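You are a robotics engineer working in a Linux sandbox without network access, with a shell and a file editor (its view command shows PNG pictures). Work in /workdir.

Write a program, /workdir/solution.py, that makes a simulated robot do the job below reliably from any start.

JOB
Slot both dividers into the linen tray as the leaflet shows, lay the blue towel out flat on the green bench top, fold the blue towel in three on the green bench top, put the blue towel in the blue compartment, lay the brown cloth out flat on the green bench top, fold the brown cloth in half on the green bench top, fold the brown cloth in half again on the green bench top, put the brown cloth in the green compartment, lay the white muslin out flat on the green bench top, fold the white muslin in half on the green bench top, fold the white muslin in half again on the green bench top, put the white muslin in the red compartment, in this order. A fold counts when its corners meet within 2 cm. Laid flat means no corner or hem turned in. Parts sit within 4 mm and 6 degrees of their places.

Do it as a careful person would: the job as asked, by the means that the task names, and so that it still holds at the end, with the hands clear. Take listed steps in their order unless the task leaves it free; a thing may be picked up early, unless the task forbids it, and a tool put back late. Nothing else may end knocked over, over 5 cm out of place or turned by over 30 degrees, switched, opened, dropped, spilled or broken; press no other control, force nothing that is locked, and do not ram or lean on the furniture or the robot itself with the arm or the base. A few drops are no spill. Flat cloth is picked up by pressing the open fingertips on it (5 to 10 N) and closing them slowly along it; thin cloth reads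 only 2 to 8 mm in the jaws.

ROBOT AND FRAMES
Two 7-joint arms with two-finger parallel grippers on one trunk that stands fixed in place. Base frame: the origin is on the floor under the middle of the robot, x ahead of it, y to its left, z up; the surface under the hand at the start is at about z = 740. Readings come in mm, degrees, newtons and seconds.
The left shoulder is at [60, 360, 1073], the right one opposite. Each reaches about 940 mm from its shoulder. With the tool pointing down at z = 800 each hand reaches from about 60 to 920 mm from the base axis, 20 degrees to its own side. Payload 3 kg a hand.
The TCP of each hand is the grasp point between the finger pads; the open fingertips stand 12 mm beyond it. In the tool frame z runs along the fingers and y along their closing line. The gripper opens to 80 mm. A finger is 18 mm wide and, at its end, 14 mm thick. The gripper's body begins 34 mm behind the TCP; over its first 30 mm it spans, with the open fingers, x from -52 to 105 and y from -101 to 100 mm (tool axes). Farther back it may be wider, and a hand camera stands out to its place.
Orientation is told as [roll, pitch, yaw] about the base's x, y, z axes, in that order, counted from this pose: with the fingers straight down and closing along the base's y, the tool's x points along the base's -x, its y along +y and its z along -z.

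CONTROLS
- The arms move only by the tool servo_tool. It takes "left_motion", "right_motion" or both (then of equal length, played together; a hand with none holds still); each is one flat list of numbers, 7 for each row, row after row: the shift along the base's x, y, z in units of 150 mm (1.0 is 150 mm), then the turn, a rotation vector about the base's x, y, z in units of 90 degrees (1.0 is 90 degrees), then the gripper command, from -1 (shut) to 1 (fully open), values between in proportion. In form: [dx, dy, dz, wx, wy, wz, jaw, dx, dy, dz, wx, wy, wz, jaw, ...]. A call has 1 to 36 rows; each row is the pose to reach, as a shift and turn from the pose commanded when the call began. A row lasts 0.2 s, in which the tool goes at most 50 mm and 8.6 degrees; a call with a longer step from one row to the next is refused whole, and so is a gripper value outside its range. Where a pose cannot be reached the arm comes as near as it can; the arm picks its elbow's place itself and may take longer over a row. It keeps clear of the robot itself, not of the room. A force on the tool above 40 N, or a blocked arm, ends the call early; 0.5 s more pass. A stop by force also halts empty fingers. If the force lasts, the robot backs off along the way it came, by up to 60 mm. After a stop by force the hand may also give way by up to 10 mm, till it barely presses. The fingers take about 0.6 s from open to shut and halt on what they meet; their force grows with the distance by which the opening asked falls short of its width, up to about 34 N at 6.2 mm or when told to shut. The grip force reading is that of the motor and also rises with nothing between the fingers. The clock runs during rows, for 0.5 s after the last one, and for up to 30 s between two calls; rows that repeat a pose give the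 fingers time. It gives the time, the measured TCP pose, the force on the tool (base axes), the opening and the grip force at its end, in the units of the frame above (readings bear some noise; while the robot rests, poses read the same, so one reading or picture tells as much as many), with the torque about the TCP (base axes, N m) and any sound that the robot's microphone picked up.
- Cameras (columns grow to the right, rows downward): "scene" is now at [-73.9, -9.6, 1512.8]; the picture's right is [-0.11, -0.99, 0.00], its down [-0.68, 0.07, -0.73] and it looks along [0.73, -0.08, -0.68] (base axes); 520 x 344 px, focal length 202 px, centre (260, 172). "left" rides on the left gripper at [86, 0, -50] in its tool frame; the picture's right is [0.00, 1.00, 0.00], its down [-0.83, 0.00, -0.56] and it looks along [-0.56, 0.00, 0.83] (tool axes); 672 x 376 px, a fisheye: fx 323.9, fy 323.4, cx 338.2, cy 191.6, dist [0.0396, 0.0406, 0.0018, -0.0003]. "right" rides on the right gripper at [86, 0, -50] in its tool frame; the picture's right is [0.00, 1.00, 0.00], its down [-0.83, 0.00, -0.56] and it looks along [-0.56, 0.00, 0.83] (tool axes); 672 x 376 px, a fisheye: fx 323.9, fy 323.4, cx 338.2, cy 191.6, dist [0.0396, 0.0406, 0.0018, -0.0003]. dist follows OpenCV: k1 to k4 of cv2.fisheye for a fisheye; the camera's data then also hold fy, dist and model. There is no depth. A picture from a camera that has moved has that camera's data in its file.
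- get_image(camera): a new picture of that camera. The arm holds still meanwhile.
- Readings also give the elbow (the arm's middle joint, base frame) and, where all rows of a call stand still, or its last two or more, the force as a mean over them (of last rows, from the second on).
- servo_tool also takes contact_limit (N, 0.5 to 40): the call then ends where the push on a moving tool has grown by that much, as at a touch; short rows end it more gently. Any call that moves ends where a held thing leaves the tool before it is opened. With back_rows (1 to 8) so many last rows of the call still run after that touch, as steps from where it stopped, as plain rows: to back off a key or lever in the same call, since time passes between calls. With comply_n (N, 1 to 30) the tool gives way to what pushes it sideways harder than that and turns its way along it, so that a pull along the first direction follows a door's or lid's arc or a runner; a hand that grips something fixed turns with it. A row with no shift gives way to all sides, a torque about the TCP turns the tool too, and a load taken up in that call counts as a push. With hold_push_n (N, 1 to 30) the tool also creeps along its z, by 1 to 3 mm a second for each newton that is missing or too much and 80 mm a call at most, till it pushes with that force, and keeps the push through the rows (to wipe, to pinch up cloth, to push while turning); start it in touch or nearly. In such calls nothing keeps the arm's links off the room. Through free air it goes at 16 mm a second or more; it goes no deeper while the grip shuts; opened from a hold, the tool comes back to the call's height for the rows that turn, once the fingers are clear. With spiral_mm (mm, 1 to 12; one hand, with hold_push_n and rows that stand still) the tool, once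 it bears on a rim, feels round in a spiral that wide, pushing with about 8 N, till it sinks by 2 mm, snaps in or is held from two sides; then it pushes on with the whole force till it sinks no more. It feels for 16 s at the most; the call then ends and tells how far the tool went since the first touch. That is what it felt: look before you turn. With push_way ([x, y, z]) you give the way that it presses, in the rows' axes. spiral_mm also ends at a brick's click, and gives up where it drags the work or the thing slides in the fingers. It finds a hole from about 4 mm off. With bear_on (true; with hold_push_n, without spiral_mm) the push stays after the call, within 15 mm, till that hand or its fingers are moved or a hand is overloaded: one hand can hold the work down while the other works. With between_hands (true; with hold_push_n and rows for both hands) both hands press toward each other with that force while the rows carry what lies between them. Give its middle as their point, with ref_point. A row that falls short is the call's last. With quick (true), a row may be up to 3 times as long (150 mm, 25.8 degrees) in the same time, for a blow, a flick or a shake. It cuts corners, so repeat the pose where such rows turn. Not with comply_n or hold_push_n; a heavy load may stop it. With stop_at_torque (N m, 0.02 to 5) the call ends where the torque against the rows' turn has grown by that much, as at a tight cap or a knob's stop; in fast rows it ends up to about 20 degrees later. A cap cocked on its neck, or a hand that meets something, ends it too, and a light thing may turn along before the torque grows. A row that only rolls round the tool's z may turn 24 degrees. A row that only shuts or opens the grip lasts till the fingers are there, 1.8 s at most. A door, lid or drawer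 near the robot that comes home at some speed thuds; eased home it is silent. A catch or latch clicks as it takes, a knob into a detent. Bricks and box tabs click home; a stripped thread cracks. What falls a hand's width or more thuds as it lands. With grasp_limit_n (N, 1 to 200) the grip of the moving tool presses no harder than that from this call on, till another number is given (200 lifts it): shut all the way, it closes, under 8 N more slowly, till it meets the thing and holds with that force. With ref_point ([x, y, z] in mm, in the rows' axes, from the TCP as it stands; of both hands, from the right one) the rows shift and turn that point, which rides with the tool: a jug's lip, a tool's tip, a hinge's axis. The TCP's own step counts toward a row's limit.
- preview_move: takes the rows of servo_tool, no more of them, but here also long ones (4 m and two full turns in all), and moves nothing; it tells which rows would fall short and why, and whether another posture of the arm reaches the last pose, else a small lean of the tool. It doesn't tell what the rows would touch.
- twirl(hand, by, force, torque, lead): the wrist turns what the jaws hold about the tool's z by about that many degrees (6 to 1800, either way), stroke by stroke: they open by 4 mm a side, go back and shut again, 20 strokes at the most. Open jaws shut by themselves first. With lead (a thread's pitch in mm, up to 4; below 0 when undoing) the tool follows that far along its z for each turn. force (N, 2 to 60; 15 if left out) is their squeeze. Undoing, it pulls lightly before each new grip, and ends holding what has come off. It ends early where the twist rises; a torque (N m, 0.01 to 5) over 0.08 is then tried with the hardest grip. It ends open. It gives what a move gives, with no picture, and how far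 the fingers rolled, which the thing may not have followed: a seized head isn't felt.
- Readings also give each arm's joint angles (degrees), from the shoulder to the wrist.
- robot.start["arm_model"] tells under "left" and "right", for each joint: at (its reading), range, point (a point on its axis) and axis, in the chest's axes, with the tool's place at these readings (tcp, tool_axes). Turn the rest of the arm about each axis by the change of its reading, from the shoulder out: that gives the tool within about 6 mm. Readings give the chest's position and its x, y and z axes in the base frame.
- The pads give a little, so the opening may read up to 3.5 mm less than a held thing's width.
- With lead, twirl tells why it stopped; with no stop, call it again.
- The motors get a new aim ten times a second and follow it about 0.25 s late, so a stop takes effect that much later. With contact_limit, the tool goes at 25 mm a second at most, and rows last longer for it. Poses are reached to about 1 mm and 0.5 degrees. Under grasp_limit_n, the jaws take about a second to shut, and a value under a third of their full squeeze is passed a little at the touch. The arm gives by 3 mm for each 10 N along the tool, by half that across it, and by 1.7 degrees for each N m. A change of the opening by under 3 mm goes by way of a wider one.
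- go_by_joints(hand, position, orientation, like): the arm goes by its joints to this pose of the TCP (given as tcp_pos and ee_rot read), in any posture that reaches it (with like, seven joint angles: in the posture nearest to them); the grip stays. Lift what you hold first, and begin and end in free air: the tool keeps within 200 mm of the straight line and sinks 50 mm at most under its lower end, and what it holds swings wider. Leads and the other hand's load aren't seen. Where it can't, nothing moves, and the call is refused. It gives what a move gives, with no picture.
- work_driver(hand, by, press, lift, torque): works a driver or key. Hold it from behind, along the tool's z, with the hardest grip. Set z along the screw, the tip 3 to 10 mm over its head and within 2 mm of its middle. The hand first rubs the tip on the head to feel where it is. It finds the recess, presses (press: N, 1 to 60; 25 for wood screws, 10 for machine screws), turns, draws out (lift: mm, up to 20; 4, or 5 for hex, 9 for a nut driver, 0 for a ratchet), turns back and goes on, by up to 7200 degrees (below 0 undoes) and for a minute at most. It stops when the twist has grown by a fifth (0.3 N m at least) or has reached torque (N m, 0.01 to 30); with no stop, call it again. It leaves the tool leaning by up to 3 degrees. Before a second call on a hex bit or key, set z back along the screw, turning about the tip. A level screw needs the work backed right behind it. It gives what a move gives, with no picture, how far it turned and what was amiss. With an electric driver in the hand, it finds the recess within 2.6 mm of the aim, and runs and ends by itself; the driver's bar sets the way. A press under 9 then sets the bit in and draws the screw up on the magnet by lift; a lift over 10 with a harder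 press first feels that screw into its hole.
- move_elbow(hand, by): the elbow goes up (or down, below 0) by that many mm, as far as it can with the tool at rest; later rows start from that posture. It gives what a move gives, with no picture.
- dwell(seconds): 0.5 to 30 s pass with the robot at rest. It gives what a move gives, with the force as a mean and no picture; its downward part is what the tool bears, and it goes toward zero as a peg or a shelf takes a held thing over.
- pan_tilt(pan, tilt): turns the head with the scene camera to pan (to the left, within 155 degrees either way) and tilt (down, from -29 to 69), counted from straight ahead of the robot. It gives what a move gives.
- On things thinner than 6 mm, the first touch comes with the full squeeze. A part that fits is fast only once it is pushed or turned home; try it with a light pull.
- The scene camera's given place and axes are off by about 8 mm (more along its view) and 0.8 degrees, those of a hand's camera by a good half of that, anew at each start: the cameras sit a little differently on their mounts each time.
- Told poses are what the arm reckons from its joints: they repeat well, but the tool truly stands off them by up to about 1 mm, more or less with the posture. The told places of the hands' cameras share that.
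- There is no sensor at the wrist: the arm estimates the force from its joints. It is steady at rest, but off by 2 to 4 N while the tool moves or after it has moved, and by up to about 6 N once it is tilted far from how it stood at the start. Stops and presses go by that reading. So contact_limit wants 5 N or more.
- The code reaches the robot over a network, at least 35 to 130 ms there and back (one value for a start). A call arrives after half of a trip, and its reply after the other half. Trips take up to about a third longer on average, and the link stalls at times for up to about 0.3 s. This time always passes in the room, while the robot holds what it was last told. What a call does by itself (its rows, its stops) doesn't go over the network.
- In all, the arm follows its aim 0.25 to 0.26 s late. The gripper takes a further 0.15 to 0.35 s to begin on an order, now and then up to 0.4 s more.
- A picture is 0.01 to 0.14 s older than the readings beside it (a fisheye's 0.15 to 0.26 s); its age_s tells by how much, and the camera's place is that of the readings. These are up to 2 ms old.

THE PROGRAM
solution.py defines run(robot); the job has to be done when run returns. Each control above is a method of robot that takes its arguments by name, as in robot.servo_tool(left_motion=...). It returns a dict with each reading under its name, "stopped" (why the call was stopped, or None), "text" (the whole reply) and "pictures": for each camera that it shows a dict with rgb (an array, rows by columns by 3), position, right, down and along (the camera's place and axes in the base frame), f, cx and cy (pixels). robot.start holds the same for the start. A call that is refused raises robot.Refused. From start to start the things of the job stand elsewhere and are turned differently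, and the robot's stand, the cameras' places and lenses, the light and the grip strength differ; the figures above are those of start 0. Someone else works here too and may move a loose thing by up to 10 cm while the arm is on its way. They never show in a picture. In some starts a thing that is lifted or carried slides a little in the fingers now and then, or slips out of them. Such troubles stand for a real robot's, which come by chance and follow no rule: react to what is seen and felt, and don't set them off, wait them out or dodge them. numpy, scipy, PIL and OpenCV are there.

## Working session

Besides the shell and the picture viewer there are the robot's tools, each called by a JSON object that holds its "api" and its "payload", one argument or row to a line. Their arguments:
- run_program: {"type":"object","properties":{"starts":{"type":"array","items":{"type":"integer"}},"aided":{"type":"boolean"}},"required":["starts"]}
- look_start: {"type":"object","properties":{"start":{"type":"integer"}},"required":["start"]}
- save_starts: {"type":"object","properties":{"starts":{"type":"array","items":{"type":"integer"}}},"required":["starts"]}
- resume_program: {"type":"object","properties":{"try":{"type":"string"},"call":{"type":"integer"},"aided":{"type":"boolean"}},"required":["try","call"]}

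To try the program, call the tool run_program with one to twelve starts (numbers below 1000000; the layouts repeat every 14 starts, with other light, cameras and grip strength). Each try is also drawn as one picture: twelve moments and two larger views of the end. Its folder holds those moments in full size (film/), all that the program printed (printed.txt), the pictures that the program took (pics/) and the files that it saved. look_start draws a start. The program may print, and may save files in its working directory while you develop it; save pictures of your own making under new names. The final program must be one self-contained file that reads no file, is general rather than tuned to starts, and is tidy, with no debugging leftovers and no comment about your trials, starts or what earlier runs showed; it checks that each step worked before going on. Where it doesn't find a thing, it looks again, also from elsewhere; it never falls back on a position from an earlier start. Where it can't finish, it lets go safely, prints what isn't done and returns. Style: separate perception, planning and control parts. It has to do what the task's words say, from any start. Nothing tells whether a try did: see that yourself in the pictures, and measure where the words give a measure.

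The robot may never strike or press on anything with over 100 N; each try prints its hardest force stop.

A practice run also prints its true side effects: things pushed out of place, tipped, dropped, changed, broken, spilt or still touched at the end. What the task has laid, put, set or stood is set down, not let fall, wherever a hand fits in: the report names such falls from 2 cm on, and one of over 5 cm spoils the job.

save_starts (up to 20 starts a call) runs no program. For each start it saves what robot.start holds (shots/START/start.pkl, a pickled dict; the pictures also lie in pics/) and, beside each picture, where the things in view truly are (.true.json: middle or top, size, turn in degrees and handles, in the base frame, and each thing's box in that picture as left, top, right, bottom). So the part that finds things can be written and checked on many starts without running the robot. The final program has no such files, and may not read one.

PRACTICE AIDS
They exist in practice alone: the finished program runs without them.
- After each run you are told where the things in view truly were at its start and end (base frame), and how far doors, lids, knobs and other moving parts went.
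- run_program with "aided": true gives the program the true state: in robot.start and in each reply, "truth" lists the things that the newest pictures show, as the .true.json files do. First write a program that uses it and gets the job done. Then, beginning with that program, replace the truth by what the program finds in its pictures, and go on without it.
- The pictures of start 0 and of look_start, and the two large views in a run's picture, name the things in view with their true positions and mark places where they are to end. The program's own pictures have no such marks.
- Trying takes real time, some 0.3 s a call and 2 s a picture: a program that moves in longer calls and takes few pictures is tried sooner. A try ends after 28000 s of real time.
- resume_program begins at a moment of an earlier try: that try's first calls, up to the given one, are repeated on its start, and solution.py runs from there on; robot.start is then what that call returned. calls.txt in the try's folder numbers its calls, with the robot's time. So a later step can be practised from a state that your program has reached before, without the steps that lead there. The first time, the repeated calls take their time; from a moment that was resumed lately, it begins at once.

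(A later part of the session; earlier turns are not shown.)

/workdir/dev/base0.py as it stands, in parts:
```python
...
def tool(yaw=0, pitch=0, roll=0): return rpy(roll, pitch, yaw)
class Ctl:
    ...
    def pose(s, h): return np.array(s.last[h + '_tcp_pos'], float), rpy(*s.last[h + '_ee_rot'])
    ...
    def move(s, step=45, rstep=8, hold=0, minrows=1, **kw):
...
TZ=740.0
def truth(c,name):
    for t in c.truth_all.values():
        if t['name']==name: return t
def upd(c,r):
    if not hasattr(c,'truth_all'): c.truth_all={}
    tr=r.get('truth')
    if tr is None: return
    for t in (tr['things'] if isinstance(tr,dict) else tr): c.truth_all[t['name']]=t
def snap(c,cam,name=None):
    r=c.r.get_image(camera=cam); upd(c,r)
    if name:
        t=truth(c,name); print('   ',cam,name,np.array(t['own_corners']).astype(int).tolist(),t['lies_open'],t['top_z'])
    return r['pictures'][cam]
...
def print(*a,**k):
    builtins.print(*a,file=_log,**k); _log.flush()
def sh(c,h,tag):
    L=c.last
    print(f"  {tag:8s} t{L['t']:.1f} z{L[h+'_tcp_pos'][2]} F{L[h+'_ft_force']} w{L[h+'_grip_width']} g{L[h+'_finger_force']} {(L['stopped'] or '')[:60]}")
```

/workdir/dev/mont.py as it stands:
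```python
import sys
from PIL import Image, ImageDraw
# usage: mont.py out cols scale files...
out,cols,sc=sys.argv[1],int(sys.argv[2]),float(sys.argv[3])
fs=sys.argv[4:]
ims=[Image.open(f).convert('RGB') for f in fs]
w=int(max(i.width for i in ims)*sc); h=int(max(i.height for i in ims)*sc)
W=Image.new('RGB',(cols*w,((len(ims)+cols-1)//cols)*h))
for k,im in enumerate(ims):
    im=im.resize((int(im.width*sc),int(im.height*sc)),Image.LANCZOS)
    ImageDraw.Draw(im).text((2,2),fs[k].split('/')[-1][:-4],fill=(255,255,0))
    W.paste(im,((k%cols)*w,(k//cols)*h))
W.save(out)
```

```bash
cd /workdir; for d in runs/004_*; do echo $d; cat $d/log.txt; done
```

```text
runs/004_start0
brown cloth a [641.  83. 741.] 85
  push     t6.6 z753.9 F[-0.1, 0.4, 6.9] w49.9 g0.0 
  shut     t9.6 z753.9 F[-0.7, 1.2, 8.1] w1.6 g34.2 
  +1.5     t10.9 z754.0 F[0.2, 0.6, 5.0] w1.6 g33.9 
  +3       t12.3 z754.2 F[1.7, -0.1, 3.5] w1.6 g34.0 
  lift     t13.4 z800.2 F[0.0, -0.1, -0.5] w1.6 g34.1 
   corner [655.0, 81.0, 788.0] [655.8, 81.5, 800.2]
white muslin b [587. 330. 741.] 86
  push     t23.9 z753.7 F[-0.9, -0.9, 6.4] w50.4 g0.0 
  shut     t30.3 z753.8 F[0.4, -0.1, 4.0] w2.3 g7.9 
  +1.5     t31.6 z753.9 F[1.2, -1.1, 0.8] w2.3 g7.5 
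  +3       t33.0 z754.9 F[0.7, -0.3, -0.5] w2.1 g7.4 
  lift     t34.1 z802.3 F[1.1, 0.4, -0.8] w2.1 g7.7 
   corner [600.0, 332.0, 789.0] [600.5, 329.2, 802.3]
brown cloth c [647.  87. 741.] 80
  push     t44.6 z755.3 F[1.1, -0.1, 2.8] w49.9 g0.3 
  w35      t45.8 z755.2 F[0.7, -2.0, 1.6] w34.7 g0.1 
  w20      t47.6 z755.3 F[-0.4, 0.0, 3.1] w20.0 g0.1 
  w10      t53.2 z755.2 F[0.7, -1.2, 2.1] w10.1 g0.5 
  w0       t58.7 z755.3 F[0.7, 0.2, 2.1] w0.5 g0.4 
  +1.5     t60.0 z755.8 F[-0.8, -0.3, 0.6] w0.2 g0.1 
  +3       t61.4 z756.9 F[-1.4, 0.1, -1.1] w0.2 g0.1 
  lift     t62.6 z803.8 F[-0.5, 0.7, 0.0] w0.2 g0.1 
   corner [622.0, 82.0, 741.0] [660.8, 84.3, 803.8]
white muslin d [581. 334. 741.] 83
  push     t73.5 z753.4 F[-1.9, 0.8, 5.8] w49.9 g0.1 
  shut     t75.2 z753.7 F[-0.2, -0.1, 7.5] w1.8 g34.2 
  +1.5     t76.6 z753.8 F[0.4, 0.0, 3.9] w1.8 g34.2 
  +3       t77.9 z753.8 F[-0.1, 0.2, 0.4] w1.8 g34.0 
  lift     t79.1 z800.6 F[-0.2, 0.3, 0.2] w1.8 g33.7 
   corner [595.0, 334.0, 792.0] [595.7, 332.7, 800.6]
brown cloth e [626.  82. 741.] 85
  push     t89.8 z754.9 F[-0.1, 1.1, 7.2] w50.1 g0.0 
  shut     t92.6 z755.0 F[1.1, 0.5, 6.7] w1.8 g33.7 
  +1.5     t93.9 z755.0 F[0.2, -0.4, 4.4] w1.8 g33.5 
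  +3       t95.2 z755.2 F[-0.1, -1.0, 3.4] w1.8 g34.1 
  lift     t96.4 z801.7 F[0.6, 0.5, -0.6] w1.8 g34.2 
   corner [639.0, 82.0, 788.0] [640.0, 80.7, 801.7]
white muslin f [569. 339. 741.] 80
  push     t107.1 z754.0 F[-0.5, 0.4, 4.0] w50.4 g0.0 
  w35      t112.6 z753.9 F[1.2, -0.1, 3.1] w35.4 g0.2 
  w20      t114.2 z753.8 F[-0.7, -0.3, 3.0] w20.0 g0.0 
  w10      t119.8 z753.8 F[0.6, -0.2, 2.5] w10.1 g0.6 
  w0       t125.3 z753.9 F[0.0, -1.0, 3.6] w2.3 g6.9 
  +1.5     t126.7 z754.7 F[0.2, -1.4, 0.1] w2.3 g6.8 
  +3       t128.0 z756.2 F[0.5, -0.2, 0.3] w2.3 g6.4 
  lift     t129.1 z803.0 F[-0.1, 0.1, -0.2] w2.3 g6.0 
   corner [581.0, 337.0, 794.0] [581.4, 336.1, 803.0]
runs/004_start3
brown cloth a [690.  69. 741.] 102
  push     t7.4 z753.0 F[-2.9, 1.4, 7.7] w49.9 g0.1 
  shut     t10.2 z753.2 F[-1.8, -0.1, 7.3] w1.6 g32.9 
  +1.5     t11.6 z753.3 F[-0.6, 0.3, 3.7] w1.6 g32.9 
  +3       t13.0 z753.4 F[0.4, 1.0, 3.0] w1.6 g33.2 
  lift     t14.2 z799.6 F[-1.8, 0.6, -1.1] w1.6 g32.9 
   corner [704.0, 73.0, 787.0] [703.8, 71.6, 799.6]
white muslin b [572. 301. 741.] 84
  push     t25.8 z753.3 F[-2.3, 0.6, 4.7] w49.9 g0.0 
  shut     t28.8 z753.3 F[-1.1, -0.4, 4.7] w2.0 g33.0 
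  +1.5     t30.2 z753.4 F[-1.6, -0.6, 2.6] w2.0 g32.7 
  +3       t31.6 z753.6 F[-2.1, -0.3, 0.3] w2.0 g32.4 
  lift     t32.8 z801.0 F[-0.4, 1.8, 0.2] w2.0 g33.3 
   corner [585.0, 302.0, 789.0] [585.1, 300.0, 801.0]
brown cloth c [677.  61. 745.] 105
  push     t44.3 z753.1 F[1.6, 0.6, 4.2] w50.3 g0.6 
  w35      t45.5 z753.2 F[1.1, 0.5, 3.6] w34.7 g0.5 
  w20      t47.1 z753.2 F[-0.8, 0.4, 3.2] w19.5 g0.1 
  w10      t48.3 z753.3 F[-0.1, 0.3, 3.7] w9.8 g2.6 
  w0       t53.9 z753.2 F[-0.1, 0.5, 2.5] w2.3 g9.2 
  +1.5     t55.3 z753.3 F[-0.7, 1.1, 1.6] w2.3 g9.8 
  +3       t56.7 z754.5 F[-1.1, 2.6, -0.6] w2.3 g9.3 
  lift     t57.9 z801.7 F[-1.4, 2.2, 0.3] w2.3 g8.8 
   corner [690.0, 64.0, 795.0] [690.2, 65.4, 801.7]
white muslin d [563. 305. 741.] 83
  push     t69.8 z753.5 F[-2.5, 0.7, 5.6] w50.3 g0.0 
  shut     t72.2 z753.5 F[-0.7, 0.6, 7.3] w2.0 g33.1 
  +1.5     t73.6 z753.5 F[0.3, 0.5, 4.8] w2.0 g32.6 
  +3       t75.0 z753.4 F[-0.9, 0.5, 0.8] w2.0 g33.2 
  lift     t76.2 z800.1 F[-1.0, 1.3, 0.8] w2.0 g33.2 
   corner [577.0, 307.0, 794.0] [576.5, 304.2, 800.1]
brown cloth e [667.  60. 742.] 105
  push     t88.4 z753.1 F[-0.9, -0.3, 5.8] w49.9 g0.2 
  shut     t94.6 z753.1 F[0.1, 0.1, 7.5] w2.0 g32.7 
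  +1.5     t96.0 z753.2 F[-0.1, 1.4, 4.1] w2.0 g33.2 
  +3       t97.4 z753.2 F[-0.5, 1.7, 3.4] w2.0 g32.5 
  lift     t99.3 z800.0 F[-1.1, 1.7, -0.4] w2.0 g32.8 
   corner [680.0, 63.0, 794.0] [680.3, 63.6, 800.0]
white muslin f [548. 303. 741.] 85
  push     t111.4 z753.3 F[-1.8, 1.2, 3.4] w49.5 g0.1 
  w35      t112.6 z753.3 F[-1.6, 0.9, 2.7] w34.7 g0.1 
  w20      t114.8 z753.3 F[-0.4, -0.4, 2.5] w18.3 g0.4 
  w10      t115.6 z753.2 F[0.0, -1.2, 2.5] w9.4 g1.3 
  w0       t121.2 z753.3 F[-0.1, -0.7, 2.7] w2.3 g11.6 
  +1.5     t122.5 z753.4 F[-0.7, -0.5, 0.1] w2.3 g11.6 
  +3       t123.9 z755.2 F[-1.6, -0.2, -0.3] w2.3 g11.6 
  lift     t125.1 z802.3 F[-1.5, 0.8, -0.9] w2.3 g11.6 
   corner [562.0, 302.0, 790.0] [561.8, 301.2, 802.3]
runs/004_start6
brown cloth a [634.   1. 741.] 91
  push     t7.0 z754.0 F[-0.4, 1.1, 6.0] w49.8 g0.0 
  shut     t10.2 z755.8 F[-0.8, -1.7, 7.2] w1.8 g31.5 
  +1.5     t11.6 z756.1 F[-1.1, -2.0, 6.7] w1.8 g31.9 
  +3       t13.1 z756.5 F[-0.6, -0.6, 5.2] w1.8 g32.2 
  lift     t14.2 z801.6 F[-0.2, -0.9, -0.9] w1.8 g31.9 
   corner [639.0, 1.0, 780.0] [648.3, 0.9, 801.6]
white muslin b [590. 276. 741.] 94
  push     t25.7 z753.5 F[1.0, -1.5, 4.9] w50.4 g0.9 
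  shut     t27.9 z753.4 F[2.2, 0.0, 4.0] w1.8 g31.8 
  +1.5     t29.4 z753.5 F[1.3, -0.4, 1.2] w1.8 g31.8 
  +3       t30.8 z755.0 F[1.2, -0.6, 0.5] w1.8 g32.3 
  lift     t32.0 z801.4 F[0.3, -0.1, -1.5] w1.8 g31.8 
   corner [603.0, 280.0, 789.0] [603.1, 278.5, 801.4]
brown cloth c [640.  15. 742.] 84
  push     t43.5 z754.5 F[-1.5, -0.8, 4.5] w49.5 g0.0 
  w35      t45.7 z754.4 F[-0.8, -1.2, 1.9] w34.5 g0.1 
  w20      t47.1 z754.5 F[-0.9, -1.4, 2.5] w19.5 g0.1 
  w10      t48.1 z754.5 F[-1.4, -1.9, 2.6] w9.6 g0.7 
  w0       t53.7 z754.7 F[-0.5, -1.8, 3.2] w2.1 g10.1 
  +1.5     t55.1 z755.2 F[0.2, -2.0, 0.1] w2.1 g9.6 
  +3       t56.5 z756.5 F[0.3, -2.1, 0.3] w2.1 g9.7 
  lift     t57.7 z803.1 F[-0.6, -0.8, -0.8] w2.1 g9.7 
   corner [650.0, 16.0, 777.0] [654.6, 12.9, 803.1]
white muslin d [586. 288. 741.] 89
  push     t69.2 z753.3 F[-3.2, 1.2, 6.4] w50.4 g0.0 
  shut     t75.2 z753.2 F[-2.7, -0.1, 6.6] w2.7 g5.5 
  +1.5     t76.6 z753.3 F[-3.0, 0.1, 4.8] w2.4 g4.3 
  +3       t78.0 z753.5 F[-1.8, 0.3, 0.5] w2.4 g4.2 
  lift     t79.2 z800.8 F[-0.3, -0.9, 1.0] w2.4 g4.6 
   corner [601.0, 291.0, 794.0] [601.3, 288.3, 800.8]
brown cloth e [629.  20. 741.] 82
  push     t90.5 z754.1 F[1.1, -0.7, 6.7] w49.8 g0.1 
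  shut     t94.0 z754.1 F[-0.4, 0.7, 8.0] w2.1 g25.2 
  +1.5     t95.3 z754.2 F[0.2, 0.2, 4.6] w2.1 g25.3 
  +3       t96.8 z754.3 F[1.5, -0.1, 2.5] w2.1 g24.9 
  lift     t98.0 z800.5 F[0.6, -0.4, -0.4] w1.8 g25.4 
   corner [634.0, 23.0, 777.0] [642.3, 18.7, 800.5]
white muslin f [574. 293. 741.] 87
  push     t109.2 z753.7 F[-0.7, -0.9, 3.8] w50.1 g0.1 
  w35      t114.8 z753.8 F[0.6, -1.0, 1.5] w35.1 g0.1 
  w20      t116.2 z753.6 F[-0.2, -0.1, 2.4] w19.2 g0.0 
  w10      t117.4 z753.7 F[0.6, 0.4, 1.0] w10.2 g5.6 
  w0       t123.0 z753.8 F[0.9, -0.8, -0.1] w2.4 g6.6 
  +1.5     t124.4 z754.6 F[0.5, -0.8, -0.4] w2.4 g6.4 
  +3       t125.8 z756.2 F[0.3, -0.5, -0.2] w2.4 g6.6 
  lift     t127.0 z802.8 F[1.8, 0.0, 1.8] w2.4 g6.3 
   corner [587.0, 289.0, 792.0] [587.7, 292.6, 802.8]
```

```bash
cd /workdir
cat dev/base0.py > solution.py; cat >> solution.py <<'EOF'
def run(robot):
    c = Ctl(robot); upd(c,robot.start)
    mode=int(robot.start['left_tcp_pos'][0]*10)%4
    print('mode',mode)
    jobs={}
    for h,name,sy in (('right','blue towel',-360),('left','white muslin',360)):
        t=truth(c,name); K=np.array(t['own_corners']); ce=np.array(t['centre'])
        k=np.argmax([np.linalg.norm(p[:2]-ce[:2])-3*(p[2]-741)-max(0,np.hypot(p[0]-60,p[1]-sy)-770)*5-(100 if p[1]<-230 else 0) for p in K])
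        d=ce[:2]-K[k,:2]; d/=np.linalg.norm(d)
        yaw=(np.degrees(np.arctan2(d[1],d[0]))-(90 if mode<2 else 0)+60)%180-60
        jobs[h]=(K[k,:2]+d*(12 if mode<2 else 22),tool(yaw),name,k)
    op=30
    c.move(**{h:([*j[0],TZ+90],j[1],op) for h,j in jobs.items()})
    c.move(**{h:([*j[0],TZ+16],j[1],op) for h,j in jobs.items()},step=25)
    for h in jobs:
        c.move(**{h:(None,None,op)},minrows=4,hold_push_n=6); sh(c,h,'push')
        kw=dict(grasp_limit_n=30) if mode%2 else {}
        c.move(**{h:(None,None,0)},minrows=1,hold=2,hold_push_n=6,**kw); sh(c,h,'shut')
    c.move(**{h:([*j[0],TZ+100],j[1],0) for h,j in jobs.items()},step=25)
    c.move(left=([650,300,1250],),right=([680,-130,1280],)); 
    for h in jobs: sh(c,h,'up')
    robot.dwell(seconds=1); snap(c,'scene')
    for h,j in jobs.items():
        K=np.array(truth(c,j[2])['own_corners'])
        print(j[2],j[3],np.linalg.norm(K-K[j[3]],axis=1).round(), K[j[3]]-c.pose(h)[0])
    c.move(left=([800,300,1100],),right=([760,-200,1150],))
    c.move(left=([570,300,760],),right=([570,-100,760],),step=30)
    c.move(left=(None,None,50),right=(None,None,50))
    c.move(left=([600,250,1050],tool(0,15)),right=([600,-150,1050],tool(0,15)))
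    snap(c,'left','white muslin');snap(c,'right','blue towel')
EOF
```

```text
(no output)
```

{"api": "run_program", "payload": {
  "starts": [0,1,2,3,4,5,6,7],
  "aided": true
}}

```text
start 0: the program ran to its end; ended at 26 s after 16 calls; force stops 0; side effects: none; picture: runs/005_start0/film.png
truly, at the start (base frame, mm): long divider middle [783.0, -336.0, 761.0], turned -92.0 degrees; short divider middle [917.0, -207.0, 761.0], turned 4.0 degrees; blue towel middle [682.0, -182.0, 758.0], its own corners [[754.0, -91.0, 752.0], [655.0, -137.0, 741.0], [665.0, -208.0, 794.0], [711.0, -249.0, 741.0]], 24% lying open; green bench top top [913.0, -195.0, 740.0], turned -90.0 degrees; blue compartment top [756.0, -666.0, 746.0], turned -90.0 degrees; brown cloth middle [751.0, 73.0, 757.0], its own corners [[823.0, 69.0, 741.0], [734.0, 164.0, 767.0], [641.0, 83.0, 741.0], [829.0, -28.0, 741.0]], 35% lying open; green compartment top [847.0, -483.0, 746.0], turned -90.0 degrees; white muslin middle [728.0, 319.0, 756.0], its own corners [[786.0, 326.0, 741.0], [716.0, 360.0, 741.0], [587.0, 330.0, 741.0], [787.0, 220.0, 741.0]], 38% lying open; red compartment top [664.0, -483.0, 746.0], turned -90.0 degrees; linen tray middle [756.0, -575.0, 760.0], turned -90.0 degrees; gift box left front ear middle [623.0, -359.0, 581.0], turned to -0.0 degrees (shut 90.0, open 0.0); gift box left side middle [623.0, -257.0, 581.0], turned to 0.0 degrees (shut 90.0, open 0.0)
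truly, at the end (base frame, mm): long divider middle [783.0, -336.0, 761.0], turned -92.0 degrees; short divider middle [917.0, -207.0, 761.0], turned 4.0 degrees; blue towel middle [689.0, -159.0, 751.0], its own corners [[534.0, -133.0, 782.0], [732.0, -228.0, 744.0], [653.0, -65.0, 741.0], [816.0, -242.0, 743.0]], 28% lying open; green bench top top [913.0, -195.0, 740.0], turned -90.0 degrees; blue compartment top [756.0, -666.0, 746.0], turned -90.0 degrees; brown cloth middle [751.0, 73.0, 757.0], its own corners [[823.0, 69.0, 741.0], [734.0, 164.0, 767.0], [641.0, 83.0, 741.0], [829.0, -28.0, 741.0]], 35% lying open; green compartment top [847.0, -483.0, 746.0], turned -90.0 degrees; white muslin middle [726.0, 291.0, 756.0], its own corners [[808.0, 265.0, 741.0], [685.0, 309.0, 741.0], [560.0, 292.0, 745.0], [762.0, 251.0, 741.0]], 30% lying open; red compartment top [664.0, -483.0, 746.0], turned -90.0 degrees
truly, parts that move: gift box left front ear turns from 90 (shut) to 0 (open) degrees: -0 at the start, -0 to -0 on the way, -0 at the end; gift box left side turns from 90 (shut) to 0 (open) degrees: 0 at the start, 0 to 0 on the way, 0 at the end; gift box left lid wing turns from 90 (shut) to 0 (open) degrees: 0 at the start, 0 to 0 on the way, 0 at the end; gift box left back ear turns from 90 (shut) to 0 (open) degrees: 0 at the start, 0 to 0 on the way, 0 at the end

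start 1: the program ran to its end; ended at 35 s after 16 calls; force stops 0; side effects: none; picture: runs/005_start1/film.png
truly, at the start (base frame, mm): long divider middle [767.0, -244.0, 761.0], turned -93.0 degrees; short divider middle [872.0, -72.0, 761.0], turned -10.0 degrees; blue towel middle [721.0, -78.0, 759.0], its own corners [[780.0, 25.0, 743.0], [694.0, -36.0, 741.0], [650.0, -92.0, 775.0], [830.0, -178.0, 741.0]], 29% lying open; blue compartment top [756.0, -566.0, 746.0], turned -90.0 degrees; brown cloth middle [740.0, 169.0, 757.0], its own corners [[821.0, 200.0, 741.0], [735.0, 267.0, 767.0], [635.0, 155.0, 741.0], [835.0, 87.0, 742.0]], 38% lying open; green compartment top [847.0, -383.0, 746.0], turned -90.0 degrees; white muslin middle [725.0, 428.0, 755.0], its own corners [[781.0, 446.0, 741.0], [722.0, 487.0, 752.0], [581.0, 422.0, 741.0], [795.0, 344.0, 741.0]], 37% lying open; red compartment top [664.0, -383.0, 746.0], turned -90.0 degrees; linen tray middle [756.0, -475.0, 760.0], turned -90.0 degrees; gift box left front ear middle [623.0, -259.0, 581.0], turned to -0.0 degrees (shut 90.0, open 0.0); gift box left lid wing middle [634.0, 46.0, 581.0], turned to 0.0 degrees (shut 90.0, open 0.0); gift box left side middle [623.0, -157.0, 581.0], turned to 0.0 degrees (shut 90.0, open 0.0)
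truly, at the end (base frame, mm): long divider middle [767.0, -244.0, 761.0], turned -93.0 degrees; short divider middle [872.0, -72.0, 761.0], turned -10.0 degrees; blue towel middle [680.0, -167.0, 762.0], its own corners [[663.0, -146.0, 741.0], [597.0, -118.0, 741.0], [781.0, -184.0, 741.0], [772.0, -259.0, 744.0]], 26% lying open; blue compartment top [756.0, -566.0, 746.0], turned -90.0 degrees; brown cloth middle [738.0, 168.0, 755.0], its own corners [[826.0, 204.0, 742.0], [737.0, 252.0, 766.0], [635.0, 155.0, 741.0], [835.0, 87.0, 742.0]], 38% lying open; green compartment top [847.0, -383.0, 746.0], turned -90.0 degrees; white muslin middle [739.0, 280.0, 754.0], its own corners [[855.0, 305.0, 743.0], [699.0, 296.0, 741.0], [568.0, 310.0, 750.0], [685.0, 298.0, 740.0]], 38% lying open; red compartment top [664.0, -383.0, 746.0], turned -90.0 degrees
truly, parts that move: gift box left front ear turns from 90 (shut) to 0 (open) degrees: -0 at the start, -0 to -0 on the way, -0 at the end; gift box left lid wing turns from 90 (shut) to 0 (open) degrees: 0 at the start, 0 to 0 on the way, 0 at the end; gift box left side turns from 90 (shut) to 0 (open) degrees: 0 at the start, 0 to 0 on the way, 0 at the end; gift box left back ear turns from 90 (shut) to 0 (open) degrees: 0 at the start, 0 to 0 on the way, 0 at the end

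start 2: the program ran to its end; ended at 29 s after 16 calls; force stops 0; side effects: none; picture: runs/005_start2/film.png
truly, at the start (base frame, mm): long divider middle [787.0, -335.0, 761.0], turned -88.0 degrees; short divider middle [913.0, -191.0, 761.0], turned -23.0 degrees; blue towel middle [672.0, -175.0, 756.0], its own corners [[741.0, -86.0, 741.0], [646.0, -120.0, 741.0], [622.0, -197.0, 794.0], [769.0, -284.0, 741.0]], 28% lying open; green bench top top [913.0, -195.0, 740.0], turned -90.0 degrees; blue compartment top [756.0, -666.0, 746.0], turned -90.0 degrees; brown cloth middle [796.0, 91.0, 755.0], its own corners [[876.0, 143.0, 741.0], [755.0, 180.0, 768.0], [690.0, 69.0, 741.0], [893.0, -3.0, 742.0]], 38% lying open; green compartment top [847.0, -483.0, 746.0], turned -90.0 degrees; white muslin middle [714.0, 287.0, 755.0], its own corners [[792.0, 309.0, 741.0], [724.0, 347.0, 749.0], [572.0, 301.0, 741.0], [772.0, 172.0, 741.0]], 40% lying open; red compartment top [664.0, -483.0, 746.0], turned -90.0 degrees
truly, at the end (base frame, mm): long divider middle [787.0, -335.0, 761.0], turned -88.0 degrees; short divider middle [913.0, -191.0, 761.0], turned -23.0 degrees; blue towel middle [649.0, -167.0, 756.0], its own corners [[625.0, -105.0, 743.0], [705.0, -134.0, 750.0], [774.0, -188.0, 741.0], [695.0, -237.0, 741.0]], 21% lying open; green bench top top [913.0, -195.0, 740.0], turned -90.0 degrees; blue compartment top [756.0, -666.0, 746.0], turned -90.0 degrees; brown cloth middle [796.0, 91.0, 755.0], its own corners [[876.0, 143.0, 741.0], [755.0, 180.0, 768.0], [690.0, 69.0, 741.0], [893.0, -3.0, 742.0]], 38% lying open; green compartment top [847.0, -483.0, 746.0], turned -90.0 degrees; white muslin middle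 [712.0, 287.0, 754.0], its own corners [[792.0, 309.0, 741.0], [724.0, 347.0, 749.0], [578.0, 296.0, 741.0], [772.0, 172.0, 741.0]], 42% lying open; red compartment top [664.0, -483.0, 746.0], turned -90.0 degrees
truly, parts that move: gift box left lid wing turns from 90 (shut) to 0 (open) degrees: 0 at the start, 0 to 0 on the way, 0 at the end; gift box left back ear turns from 90 (shut) to 0 (open) degrees: 0 at the start, 0 to 0 on the way, 0 at the end; gift box left side turns from 90 (shut) to 0 (open) degrees: 0 at the start, 0 to 0 on the way, 0 at the end; gift box left front ear turns from 90 (shut) to 0 (open) degrees: -0 at the start, -0 to -0 on the way, -0 at the end

start 3: the program ran to its end; ended at 39 s after 16 calls; force stops 0; side effects: none; picture: runs/005_start3/film.png
truly, at the start (base frame, mm): long divider middle [763.0, -334.0, 761.0], turned -87.0 degrees; short divider middle [890.0, -216.0, 761.0], turned 27.0 degrees; blue towel middle [686.0, -165.0, 759.0], its own corners [[763.0, -83.0, 742.0], [663.0, -123.0, 741.0], [628.0, -143.0, 768.0], [775.0, -251.0, 741.0]], 24% lying open; green bench top top [913.0, -195.0, 740.0], turned -90.0 degrees; blue compartment top [756.0, -666.0, 746.0], turned -90.0 degrees; brown cloth middle [796.0, 91.0, 755.0], its own corners [[876.0, 143.0, 741.0], [755.0, 180.0, 768.0], [690.0, 69.0, 741.0], [893.0, -3.0, 742.0]], 38% lying open; green compartment top [847.0, -483.0, 746.0], turned -90.0 degrees; white muslin middle [714.0, 287.0, 755.0], its own corners [[792.0, 309.0, 741.0], [724.0, 347.0, 749.0], [572.0, 301.0, 741.0], [772.0, 172.0, 741.0]], 40% lying open; red compartment top [664.0, -483.0, 746.0], turned -90.0 degrees; linen tray middle [756.0, -575.0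, 760.0], turned -90.0 degrees
truly, at the end (base frame, mm): long divider middle [763.0, -334.0, 761.0], turned -87.0 degrees; short divider middle [890.0, -216.0, 761.0], turned 27.0 degrees; blue towel middle [625.0, -163.0, 755.0], its own corners [[582.0, -82.0, 748.0], [553.0, -131.0, 741.0], [595.0, -217.0, 742.0], [712.0, -143.0, 741.0]], 27% lying open; green bench top top [913.0, -195.0, 740.0], turned -90.0 degrees; blue compartment top [756.0, -666.0, 746.0], turned -90.0 degrees; brown cloth middle [796.0, 91.0, 755.0], its own corners [[876.0, 144.0, 741.0], [755.0, 180.0, 768.0], [690.0, 69.0, 741.0], [893.0, -3.0, 742.0]], 38% lying open; green compartment top [847.0, -483.0, 746.0], turned -90.0 degrees; white muslin middle [716.0, 280.0, 753.0], its own corners [[773.0, 287.0, 740.0], [788.0, 360.0, 741.0], [546.0, 297.0, 751.0], [715.0, 311.0, 741.0]], 31% lying open; red compartment top [664.0, -483.0, 746.0], turned -90.0 degrees
truly, parts that move: gift box left lid wing turns from 90 (shut) to 0 (open) degrees: 0 at the start, 0 to 0 on the way, 0 at the end; gift box left back ear turns from 90 (shut) to 0 (open) degrees: 0 at the start, 0 to 0 on the way, 0 at the end; gift box left side turns from 90 (shut) to 0 (open) degrees: 0 at the start, 0 to 0 on the way, 0 at the end; gift box left front ear turns from 90 (shut) to 0 (open) degrees: -0 at the start, -0 to -0 on the way, -0 at the end

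start 4: the program ran to its end; ended at 36 s after 16 calls; force stops 0; side effects: none; picture: runs/005_start4/film.png
truly, at the start (base frame, mm): long divider middle [781.0, -344.0, 761.0], turned -96.0 degrees; short divider middle [909.0, -158.0, 761.0], turned 16.0 degrees; blue towel middle [677.0, -174.0, 758.0], its own corners [[745.0, -74.0, 741.0], [649.0, -130.0, 741.0], [614.0, -191.0, 782.0], [779.0, -253.0, 741.0]], 27% lying open; green bench top top [913.0, -195.0, 740.0], turned -90.0 degrees; blue compartment top [756.0, -666.0, 746.0], turned -90.0 degrees; brown cloth middle [820.0, 72.0, 756.0], its own corners [[867.0, 102.0, 741.0], [813.0, 166.0, 772.0], [714.0, 77.0, 741.0], [894.0, -38.0, 742.0]], 35% lying open; green compartment top [847.0, -483.0, 746.0], turned -90.0 degrees; white muslin middle [707.0, 315.0, 755.0], its own corners [[767.0, 330.0, 741.0], [709.0, 364.0, 742.0], [562.0, 316.0, 741.0], [773.0, 213.0, 741.0]], 40% lying open; red compartment top [664.0, -483.0, 746.0], turned -90.0 degrees; linen tray middle [756.0, -575.0, 760.0], turned -90.0 degrees
truly, at the end (base frame, mm): long divider middle [781.0, -344.0, 761.0], turned -96.0 degrees; short divider middle [909.0, -158.0, 761.0], turned 16.0 degrees; blue towel middle [637.0, -180.0, 757.0], its own corners [[595.0, -95.0, 741.0], [594.0, -178.0, 741.0], [746.0, -275.0, 742.0], [740.0, -187.0, 741.0]], 28% lying open; green bench top top [913.0, -195.0, 740.0], turned -90.0 degrees; blue compartment top [756.0, -666.0, 746.0], turned -90.0 degrees; brown cloth middle [820.0, 72.0, 756.0], its own corners [[867.0, 102.0, 741.0], [813.0, 166.0, 772.0], [714.0, 77.0, 741.0], [894.0, -38.0, 742.0]], 35% lying open; green compartment top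 [847.0, -483.0, 746.0], turned -90.0 degrees; white muslin middle [713.0, 320.0, 753.0], its own corners [[795.0, 345.0, 741.0], [755.0, 294.0, 741.0], [540.0, 300.0, 743.0], [739.0, 272.0, 741.0]], 34% lying open; red compartment top [664.0, -483.0, 746.0], turned -90.0 degrees
truly, parts that move: gift box left lid wing turns from 90 (shut) to 0 (open) degrees: 0 at the start, 0 to 0 on the way, 0 at the end; gift box left back ear turns from 90 (shut) to 0 (open) degrees: 0 at the start, 0 to 0 on the way, 0 at the end; gift box left side turns from 90 (shut) to 0 (open) degrees: 0 at the start, 0 to 0 on the way, 0 at the end; gift box left front ear turns from 90 (shut) to 0 (open) degrees: -0 at the start, -0 to -0 on the way, -0 at the end

start 5: the program ran to its end; ended at 33 s after 16 calls; force stops 0; side effects: none; picture: runs/005_start5/film.png
truly, at the start (base frame, mm): long divider middle [745.0, -336.0, 761.0], turned -88.0 degrees; short divider middle [897.0, -150.0, 761.0], turned -10.0 degrees; blue towel middle [713.0, -184.0, 758.0], its own corners [[783.0, -79.0, 741.0], [674.0, -122.0, 741.0], [659.0, -182.0, 783.0], [770.0, -229.0, 741.0]], 26% lying open; green bench top top [913.0, -195.0, 740.0], turned -90.0 degrees; blue compartment top [756.0, -666.0, 746.0], turned -90.0 degrees; brown cloth middle [768.0, 59.0, 756.0], its own corners [[838.0, 99.0, 741.0], [757.0, 159.0, 766.0], [649.0, 34.0, 741.0], [869.0, -18.0, 742.0]], 36% lying open; green compartment top [847.0, -483.0, 746.0], turned -90.0 degrees; white muslin middle [714.0, 287.0, 755.0], its own corners [[792.0, 309.0, 741.0], [724.0, 347.0, 749.0], [572.0, 301.0, 741.0], [772.0, 172.0, 741.0]], 40% lying open; red compartment top [664.0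, -483.0, 746.0], turned -90.0 degrees
truly, at the end (base frame, mm): long divider middle [745.0, -336.0, 761.0], turned -88.0 degrees; short divider middle [897.0, -150.0, 761.0], turned -10.0 degrees; blue towel middle [713.0, -180.0, 756.0], its own corners [[781.0, -60.0, 744.0], [675.0, -123.0, 741.0], [658.0, -182.0, 783.0], [770.0, -230.0, 741.0]], 27% lying open; green bench top top [913.0, -195.0, 740.0], turned -90.0 degrees; blue compartment top [756.0, -666.0, 746.0], turned -90.0 degrees; brown cloth middle [768.0, 59.0, 756.0], its own corners [[838.0, 99.0, 741.0], [757.0, 159.0, 766.0], [649.0, 34.0, 741.0], [869.0, -18.0, 742.0]], 36% lying open; green compartment top [847.0, -483.0, 746.0], turned -90.0 degrees; white muslin middle [713.0, 287.0, 754.0], its own corners [[792.0, 309.0, 741.0], [724.0, 347.0, 749.0], [569.0, 297.0, 742.0], [772.0, 172.0, 741.0]], 42% lying open; red compartment top [664.0, -483.0, 746.0], turned -90.0 degrees
truly, parts that move: gift box left lid wing turns from 90 (shut) to 0 (open) degrees: 0 at the start, 0 to 0 on the way, 0 at the end; gift box left back ear turns from 90 (shut) to 0 (open) degrees: 0 at the start, 0 to 0 on the way, 0 at the end; gift box left side turns from 90 (shut) to 0 (open) degrees: 0 at the start, 0 to 0 on the way, 0 at the end; gift box left front ear turns from 90 (shut) to 0 (open) degrees: -0 at the start, -0 to -0 on the way, -0 at the end

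start 6: the program ran to its end; ended at 36 s after 16 calls; force stops 0; side effects: none; picture: runs/005_start6/film.png
truly, at the start (base frame, mm): long divider middle [764.0, -382.0, 761.0], turned -92.0 degrees; short divider middle [856.0, -245.0, 761.0], turned 2.0 degrees; blue towel middle [674.0, -221.0, 760.0], its own corners [[748.0, -128.0, 741.0], [649.0, -179.0, 741.0], [621.0, -246.0, 788.0], [773.0, -281.0, 741.0]], 25% lying open; green bench top top [913.0, -245.0, 740.0], turned -90.0 degrees; blue compartment top [756.0, -716.0, 746.0], turned -90.0 degrees; brown cloth middle [731.0, 2.0, 755.0], its own corners [[795.0, 43.0, 741.0], [662.0, 82.0, 762.0], [634.0, 1.0, 741.0], [830.0, -86.0, 741.0]], 36% lying open; green compartment top [847.0, -533.0, 746.0], turned -90.0 degrees; white muslin middle [729.0, 286.0, 755.0], its own corners [[780.0, 300.0, 741.0], [715.0, 338.0, 741.0], [590.0, 276.0, 741.0], [794.0, 214.0, 741.0]], 31% lying open; red compartment top [664.0, -533.0, 746.0], turned -90.0 degrees
truly, at the end (base frame, mm): long divider middle [764.0, -382.0, 761.0], turned -92.0 degrees; short divider middle [856.0, -245.0, 761.0], turned 2.0 degrees; blue towel middle [668.0, -160.0, 754.0], its own corners [[550.0, -106.0, 765.0], [683.0, -187.0, 743.0], [692.0, -127.0, 741.0], [789.0, -213.0, 753.0]], 25% lying open; green bench top top [913.0, -245.0, 740.0], turned -90.0 degrees; blue compartment top [756.0, -716.0, 746.0], turned -90.0 degrees; brown cloth middle [732.0, 2.0, 755.0], its own corners [[795.0, 43.0, 741.0], [662.0, 82.0, 762.0], [632.0, 2.0, 741.0], [836.0, -84.0, 741.0]], 37% lying open; green compartment top [847.0, -533.0, 746.0], turned -90.0 degrees; white muslin middle [730.0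, 282.0, 754.0], its own corners [[852.0, 231.0, 741.0], [783.0, 333.0, 741.0], [549.0, 301.0, 753.0], [724.0, 355.0, 741.0]], 32% lying open; red compartment top [664.0, -533.0, 746.0], turned -90.0 degrees
truly, parts that move: gift box left lid wing turns from 90 (shut) to 0 (open) degrees: 0 at the start, 0 to 0 on the way, 0 at the end; gift box left back ear turns from 90 (shut) to 0 (open) degrees: 0 at the start, 0 to 0 on the way, 0 at the end; gift box left side turns from 90 (shut) to 0 (open) degrees: 0 at the start, 0 to 0 on the way, 0 at the end; gift box left front ear turns from 90 (shut) to 0 (open) degrees: -0 at the start, -0 to -0 on the way, -0 at the end

start 7: the program ran to its end; ended at 34 s after 16 calls; force stops 0; side effects: none; picture: runs/005_start7/film.png
truly, at the start (base frame, mm): long divider middle [721.0, -338.0, 761.0], turned -92.0 degrees; short divider middle [899.0, -173.0, 761.0], turned 18.0 degrees; blue towel middle [694.0, -177.0, 758.0], its own corners [[747.0, -75.0, 741.0], [673.0, -130.0, 741.0], [632.0, -197.0, 789.0], [798.0, -273.0, 741.0]], 28% lying open; green bench top top [913.0, -195.0, 740.0], turned -90.0 degrees; blue compartment top [756.0, -666.0, 746.0], turned -90.0 degrees; brown cloth middle [807.0, 51.0, 755.0], its own corners [[875.0, 88.0, 741.0], [774.0, 151.0, 767.0], [690.0, 49.0, 741.0], [888.0, -59.0, 742.0]], 38% lying open; green compartment top [847.0, -483.0, 746.0], turned -90.0 degrees; white muslin middle [721.0, 315.0, 758.0], its own corners [[797.0, 335.0, 741.0], [732.0, 373.0, 747.0], [614.0, 317.0, 741.0], [781.0, 210.0, 741.0]], 31% lying open; red compartment top [664.0, -483.0, 746.0], turned -90.0 degrees
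truly, at the end (base frame, mm): long divider middle [721.0, -338.0, 761.0], turned -92.0 degrees; short divider middle [899.0, -173.0, 761.0], turned 18.0 degrees; blue towel middle [651.0, -172.0, 756.0], its own corners [[585.0, -72.0, 741.0], [535.0, -129.0, 741.0], [666.0, -230.0, 742.0], [780.0, -175.0, 742.0]], 24% lying open; green bench top top [913.0, -195.0, 740.0], turned -90.0 degrees; blue compartment top [756.0, -666.0, 746.0], turned -90.0 degrees; brown cloth middle [807.0, 51.0, 755.0], its own corners [[875.0, 88.0, 741.0], [774.0, 151.0, 767.0], [690.0, 49.0, 741.0], [888.0, -59.0, 742.0]], 38% lying open; green compartment top [847.0, -483.0, 746.0], turned -90.0 degrees; white muslin middle [723.0, 313.0, 758.0], its own corners [[798.0, 336.0, 741.0], [732.0, 373.0, 747.0], [618.0, 318.0, 741.0], [792.0, 213.0, 741.0]], 31% lying open; red compartment top [664.0, -483.0, 746.0], turned -90.0 degrees
truly, parts that move: gift box left lid wing turns from 90 (shut) to 0 (open) degrees: 0 at the start, 0 to 0 on the way, 0 at the end; gift box left back ear turns from 90 (shut) to 0 (open) degrees: 0 at the start, 0 to 0 on the way, 0 at the end; gift box left side turns from 90 (shut) to 0 (open) degrees: 0 at the start, 0 to 0 on the way, 0 at the end; gift box left front ear turns from 90 (shut) to 0 (open) degrees: -0 at the start, -0 to -0 on the way, -0 at the end
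```

```bash
cd /workdir; for d in runs/005_*; do echo $d; cat $d/log.txt | grep -v push; done
```

```text
runs/005_start0
mode 1
  shut     t7.8 z755.8 F[-2.5, -2.0, 6.5] w1.6 g28.6 
  shut     t11.0 z753.7 F[0.3, -0.3, 6.3] w1.6 g34.1 
  up       t15.1 z1275.9 F[-0.4, -2.0, -0.8] w1.6 g29.0 
  up       t15.1 z1247.1 F[-0.1, 0.9, -0.7] w1.6 g34.0 
blue towel 0 [  0. 271. 488. 377.] [ -2.6   3.2 -14.9]
white muslin 2 [375. 272.   0. 254.] [-0.5  0.  -4.1]
    left white muslin [[808, 265, 741], [685, 309, 741], [560, 292, 745], [762, 251, 741]] 0.3 797.0
    right blue towel [[534, -133, 782], [732, -228, 744], [653, -65, 741], [816, -242, 743]] 0.28 784.0
runs/005_start1
mode 0
  shut     t13.2 z756.6 F[-0.4, -1.8, 6.0] w2.1 g5.8 
  shut     t16.2 z753.9 F[-0.1, -0.5, 4.8] w1.3 g45.3 
  up       t22.0 z1276.1 F[-0.7, -1.3, -1.4] w2.1 g6.2 
  up       t22.0 z1247.1 F[-0.5, -0.1, 1.9] w1.3 g44.9 
blue towel 1 [142.   0. 225. 289.] [-15.2  28.8 -90.1]
white muslin 2 [374. 268.   0. 252.] [ 0.2  1.3 -5.1]
    left white muslin [[855, 305, 743], [699, 296, 741], [568, 310, 750], [685, 298, 740]] 0.38 788.0
    right blue towel [[663, -146, 741], [597, -118, 741], [781, -184, 741], [772, -259, 744]] 0.26 805.0
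runs/005_start2
mode 1
  shut     t8.6 z758.6 F[1.3, -2.5, 6.4] w1.5 g25.4 
  shut     t12.3 z753.6 F[0.1, 0.7, 4.7] w0.0 g31.6 
  up       t16.4 z1276.3 F[1.2, -0.9, -0.2] w1.5 g25.1 
  up       t16.4 z1247.6 F[-0.1, 0.7, 0.4] w0.0 g32.1 
blue towel 0 [  0.  97. 232. 186.] [  32.3    8.9 -143.3]
white muslin 2 [214. 155.   0. 230.] [ -71.9   -4.6 -506.6]
    left white muslin [[792, 309, 741], [724, 347, 749], [578, 296, 741], [772, 172, 741]] 0.42 788.0
    right blue towel [[625, -105, 743], [705, -134, 750], [774, -188, 741], [695, -237, 741]] 0.21 783.0
runs/005_start3
mode 3
  shut     t11.5 z755.9 F[-0.6, -0.9, 6.1] w3.5 g7.3 
  shut     t18.8 z753.6 F[-2.1, 1.1, 5.6] w2.3 g6.1 
  up       t23.0 z1275.5 F[0.2, -1.3, -2.3] w3.1 g7.5 
  up       t23.0 z1245.6 F[-0.7, 1.4, -0.4] w2.0 g6.2 
blue towel 0 [  0. 118. 288. 298.] [ 16.1  20.4 -14.5]
white muslin 2 [363. 245.   0. 258.] [-16.7   1.3   0.4]
    left white muslin [[773, 287, 740], [788, 360, 741], [546, 297, 751], [715, 311, 741]] 0.31 788.0
    right blue towel [[582, -82, 748], [553, -131, 741], [595, -217, 742], [712, -143, 741]] 0.27 807.0
runs/005_start4
mode 2
  shut     t11.4 z755.7 F[-1.0, 1.4, 5.7] w4.3 g10.7 
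  shut     t18.6 z753.7 F[-1.6, 1.4, 5.7] w2.2 g6.6 
  up       t22.6 z1275.0 F[0.2, -0.6, -2.3] w3.2 g6.7 
  up       t22.6 z1246.4 F[0.3, 1.6, -1.5] w2.2 g6.7 
blue towel 0 [  0. 197. 385. 306.] [  6.7  20.1 -27. ]
white muslin 2 [351. 251.   0. 247.] [-21.3   1.3  -4.4]
    left white muslin [[795, 345, 741], [755, 294, 741], [540, 300, 743], [739, 272, 741]] 0.34 776.0
    right blue towel [[595, -95, 741], [594, -178, 741], [746, -275, 742], [740, -187, 741]] 0.28 811.0
runs/005_start5
mode 1
  shut     t11.4 z756.2 F[1.0, -1.4, 5.9] w0.0 g0.3 
  shut     t15.0 z753.8 F[0.3, 0.7, 6.7] w0.0 g29.2 
  up       t19.3 z1275.6 F[0.1, -0.8, -0.1] w0.0 g0.1 
  up       t19.3 z1246.3 F[0.8, 0.7, -0.1] w0.0 g28.9 
blue towel 0 [  0. 123. 178. 170.] [ 101.3   70.  -531.6]
white muslin 2 [223. 163.   0. 238.] [ -79.6   -2.5 -504.3]
    left white muslin [[792, 309, 741], [724, 347, 749], [569, 297, 742], [772, 172, 741]] 0.42 788.0
    right blue towel [[781, -60, 744], [675, -123, 741], [658, -182, 783], [770, -230, 741]] 0.27 789.0
runs/005_start6
mode 2
  shut     t12.0 z753.7 F[0.4, 4.0, 5.9] w2.4 g4.3 
  shut     t19.5 z753.5 F[-1.2, -0.8, 6.2] w2.1 g5.4 
  up       t23.6 z1276.3 F[0.6, 2.2, 0.8] w2.4 g4.3 
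  up       t23.6 z1247.0 F[-1.1, 1.1, -0.1] w2.1 g4.9 
blue towel 0 [  0. 240. 442. 325.] [  9.6  10.8 -13.3]
white muslin 2 [366. 260.   0. 262.] [-17.5  -1.1   0. ]
    left white muslin [[852, 231, 741], [783, 333, 741], [549, 301, 753], [724, 355, 741]] 0.32 783.0
    right blue towel [[550, -106, 765], [683, -187, 743], [692, -127, 741], [789, -213, 753]] 0.25 792.0
runs/005_start7
mode 2
  shut     t14.3 z757.3 F[1.2, -0.9, 5.7] w4.1 g9.5 
  shut     t17.4 z752.8 F[0.0, 1.7, 5.3] w0.0 g20.3 
  up       t21.7 z1277.5 F[-0.1, 0.1, -0.5] w3.7 g9.1 
  up       t21.7 z1246.4 F[0.0, -0.5, 1.6] w0.0 g20.3 
blue towel 0 [  0. 115. 323. 289.] [ 30.9  25.5 -26.5]
white muslin 3 [123. 171. 203.   0.] [ 143.   -87.9 -505.4]
    left white muslin [[798, 336, 741], [732, 373, 747], [618, 318, 741], [792, 213, 741]] 0.31 794.0
    right blue towel [[585, -72, 741], [535, -129, 741], [666, -230, 742], [780, -175, 742]] 0.24 800.0
```

```bash
cd /workdir && cat dev/base0.py > solution.py; cat >> solution.py <<'EOF'
def run(robot):
    c = Ctl(robot); h='left'
    print('wall',time.time())
    def rows(ws,**kw):
        t0=c.last['t']
        c.last=robot.servo_tool(left_motion=sum([[0,0,0,0,0,0,w/40-1] for w in ws],[]),**kw); c.jaw[h]=ws[-1]/40-1
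        return f"{c.last['t']-t0:.1f}s/w{c.last['left_grip_width']}/g{c.last['left_finger_force']:.0f}"
    for place in ('air','table'):
        if place=='table':
            c.move(left=([570,120,820],tool(0),50)); c.move(left=([570,120,756],tool(0),50))
            c.move(left=(None,None,50),minrows=4,hold_push_n=6); sh(c,h,'push')
        for op in (80,50,40,30,20,10):
            out=[]
            for rep in range(4):
                kw=dict(hold_push_n=6) if place=='table' and rep%2 else {}
                a=rows([op]); b=rows([0],**kw)
                if c.last['left_finger_force']<15:
                    b+=' retry '+(rows([0],grasp_limit_n=60) if rep<2 else rows([5,0]))
                    if rep<2: b+=' '+rows([0],grasp_limit_n=200)
                out.append(a+' > '+b)
            print(place,op,' | '.join(out))
    print(c.last['text'])
    print('wall',time.time())
EOF
```

```text
(no output)
```

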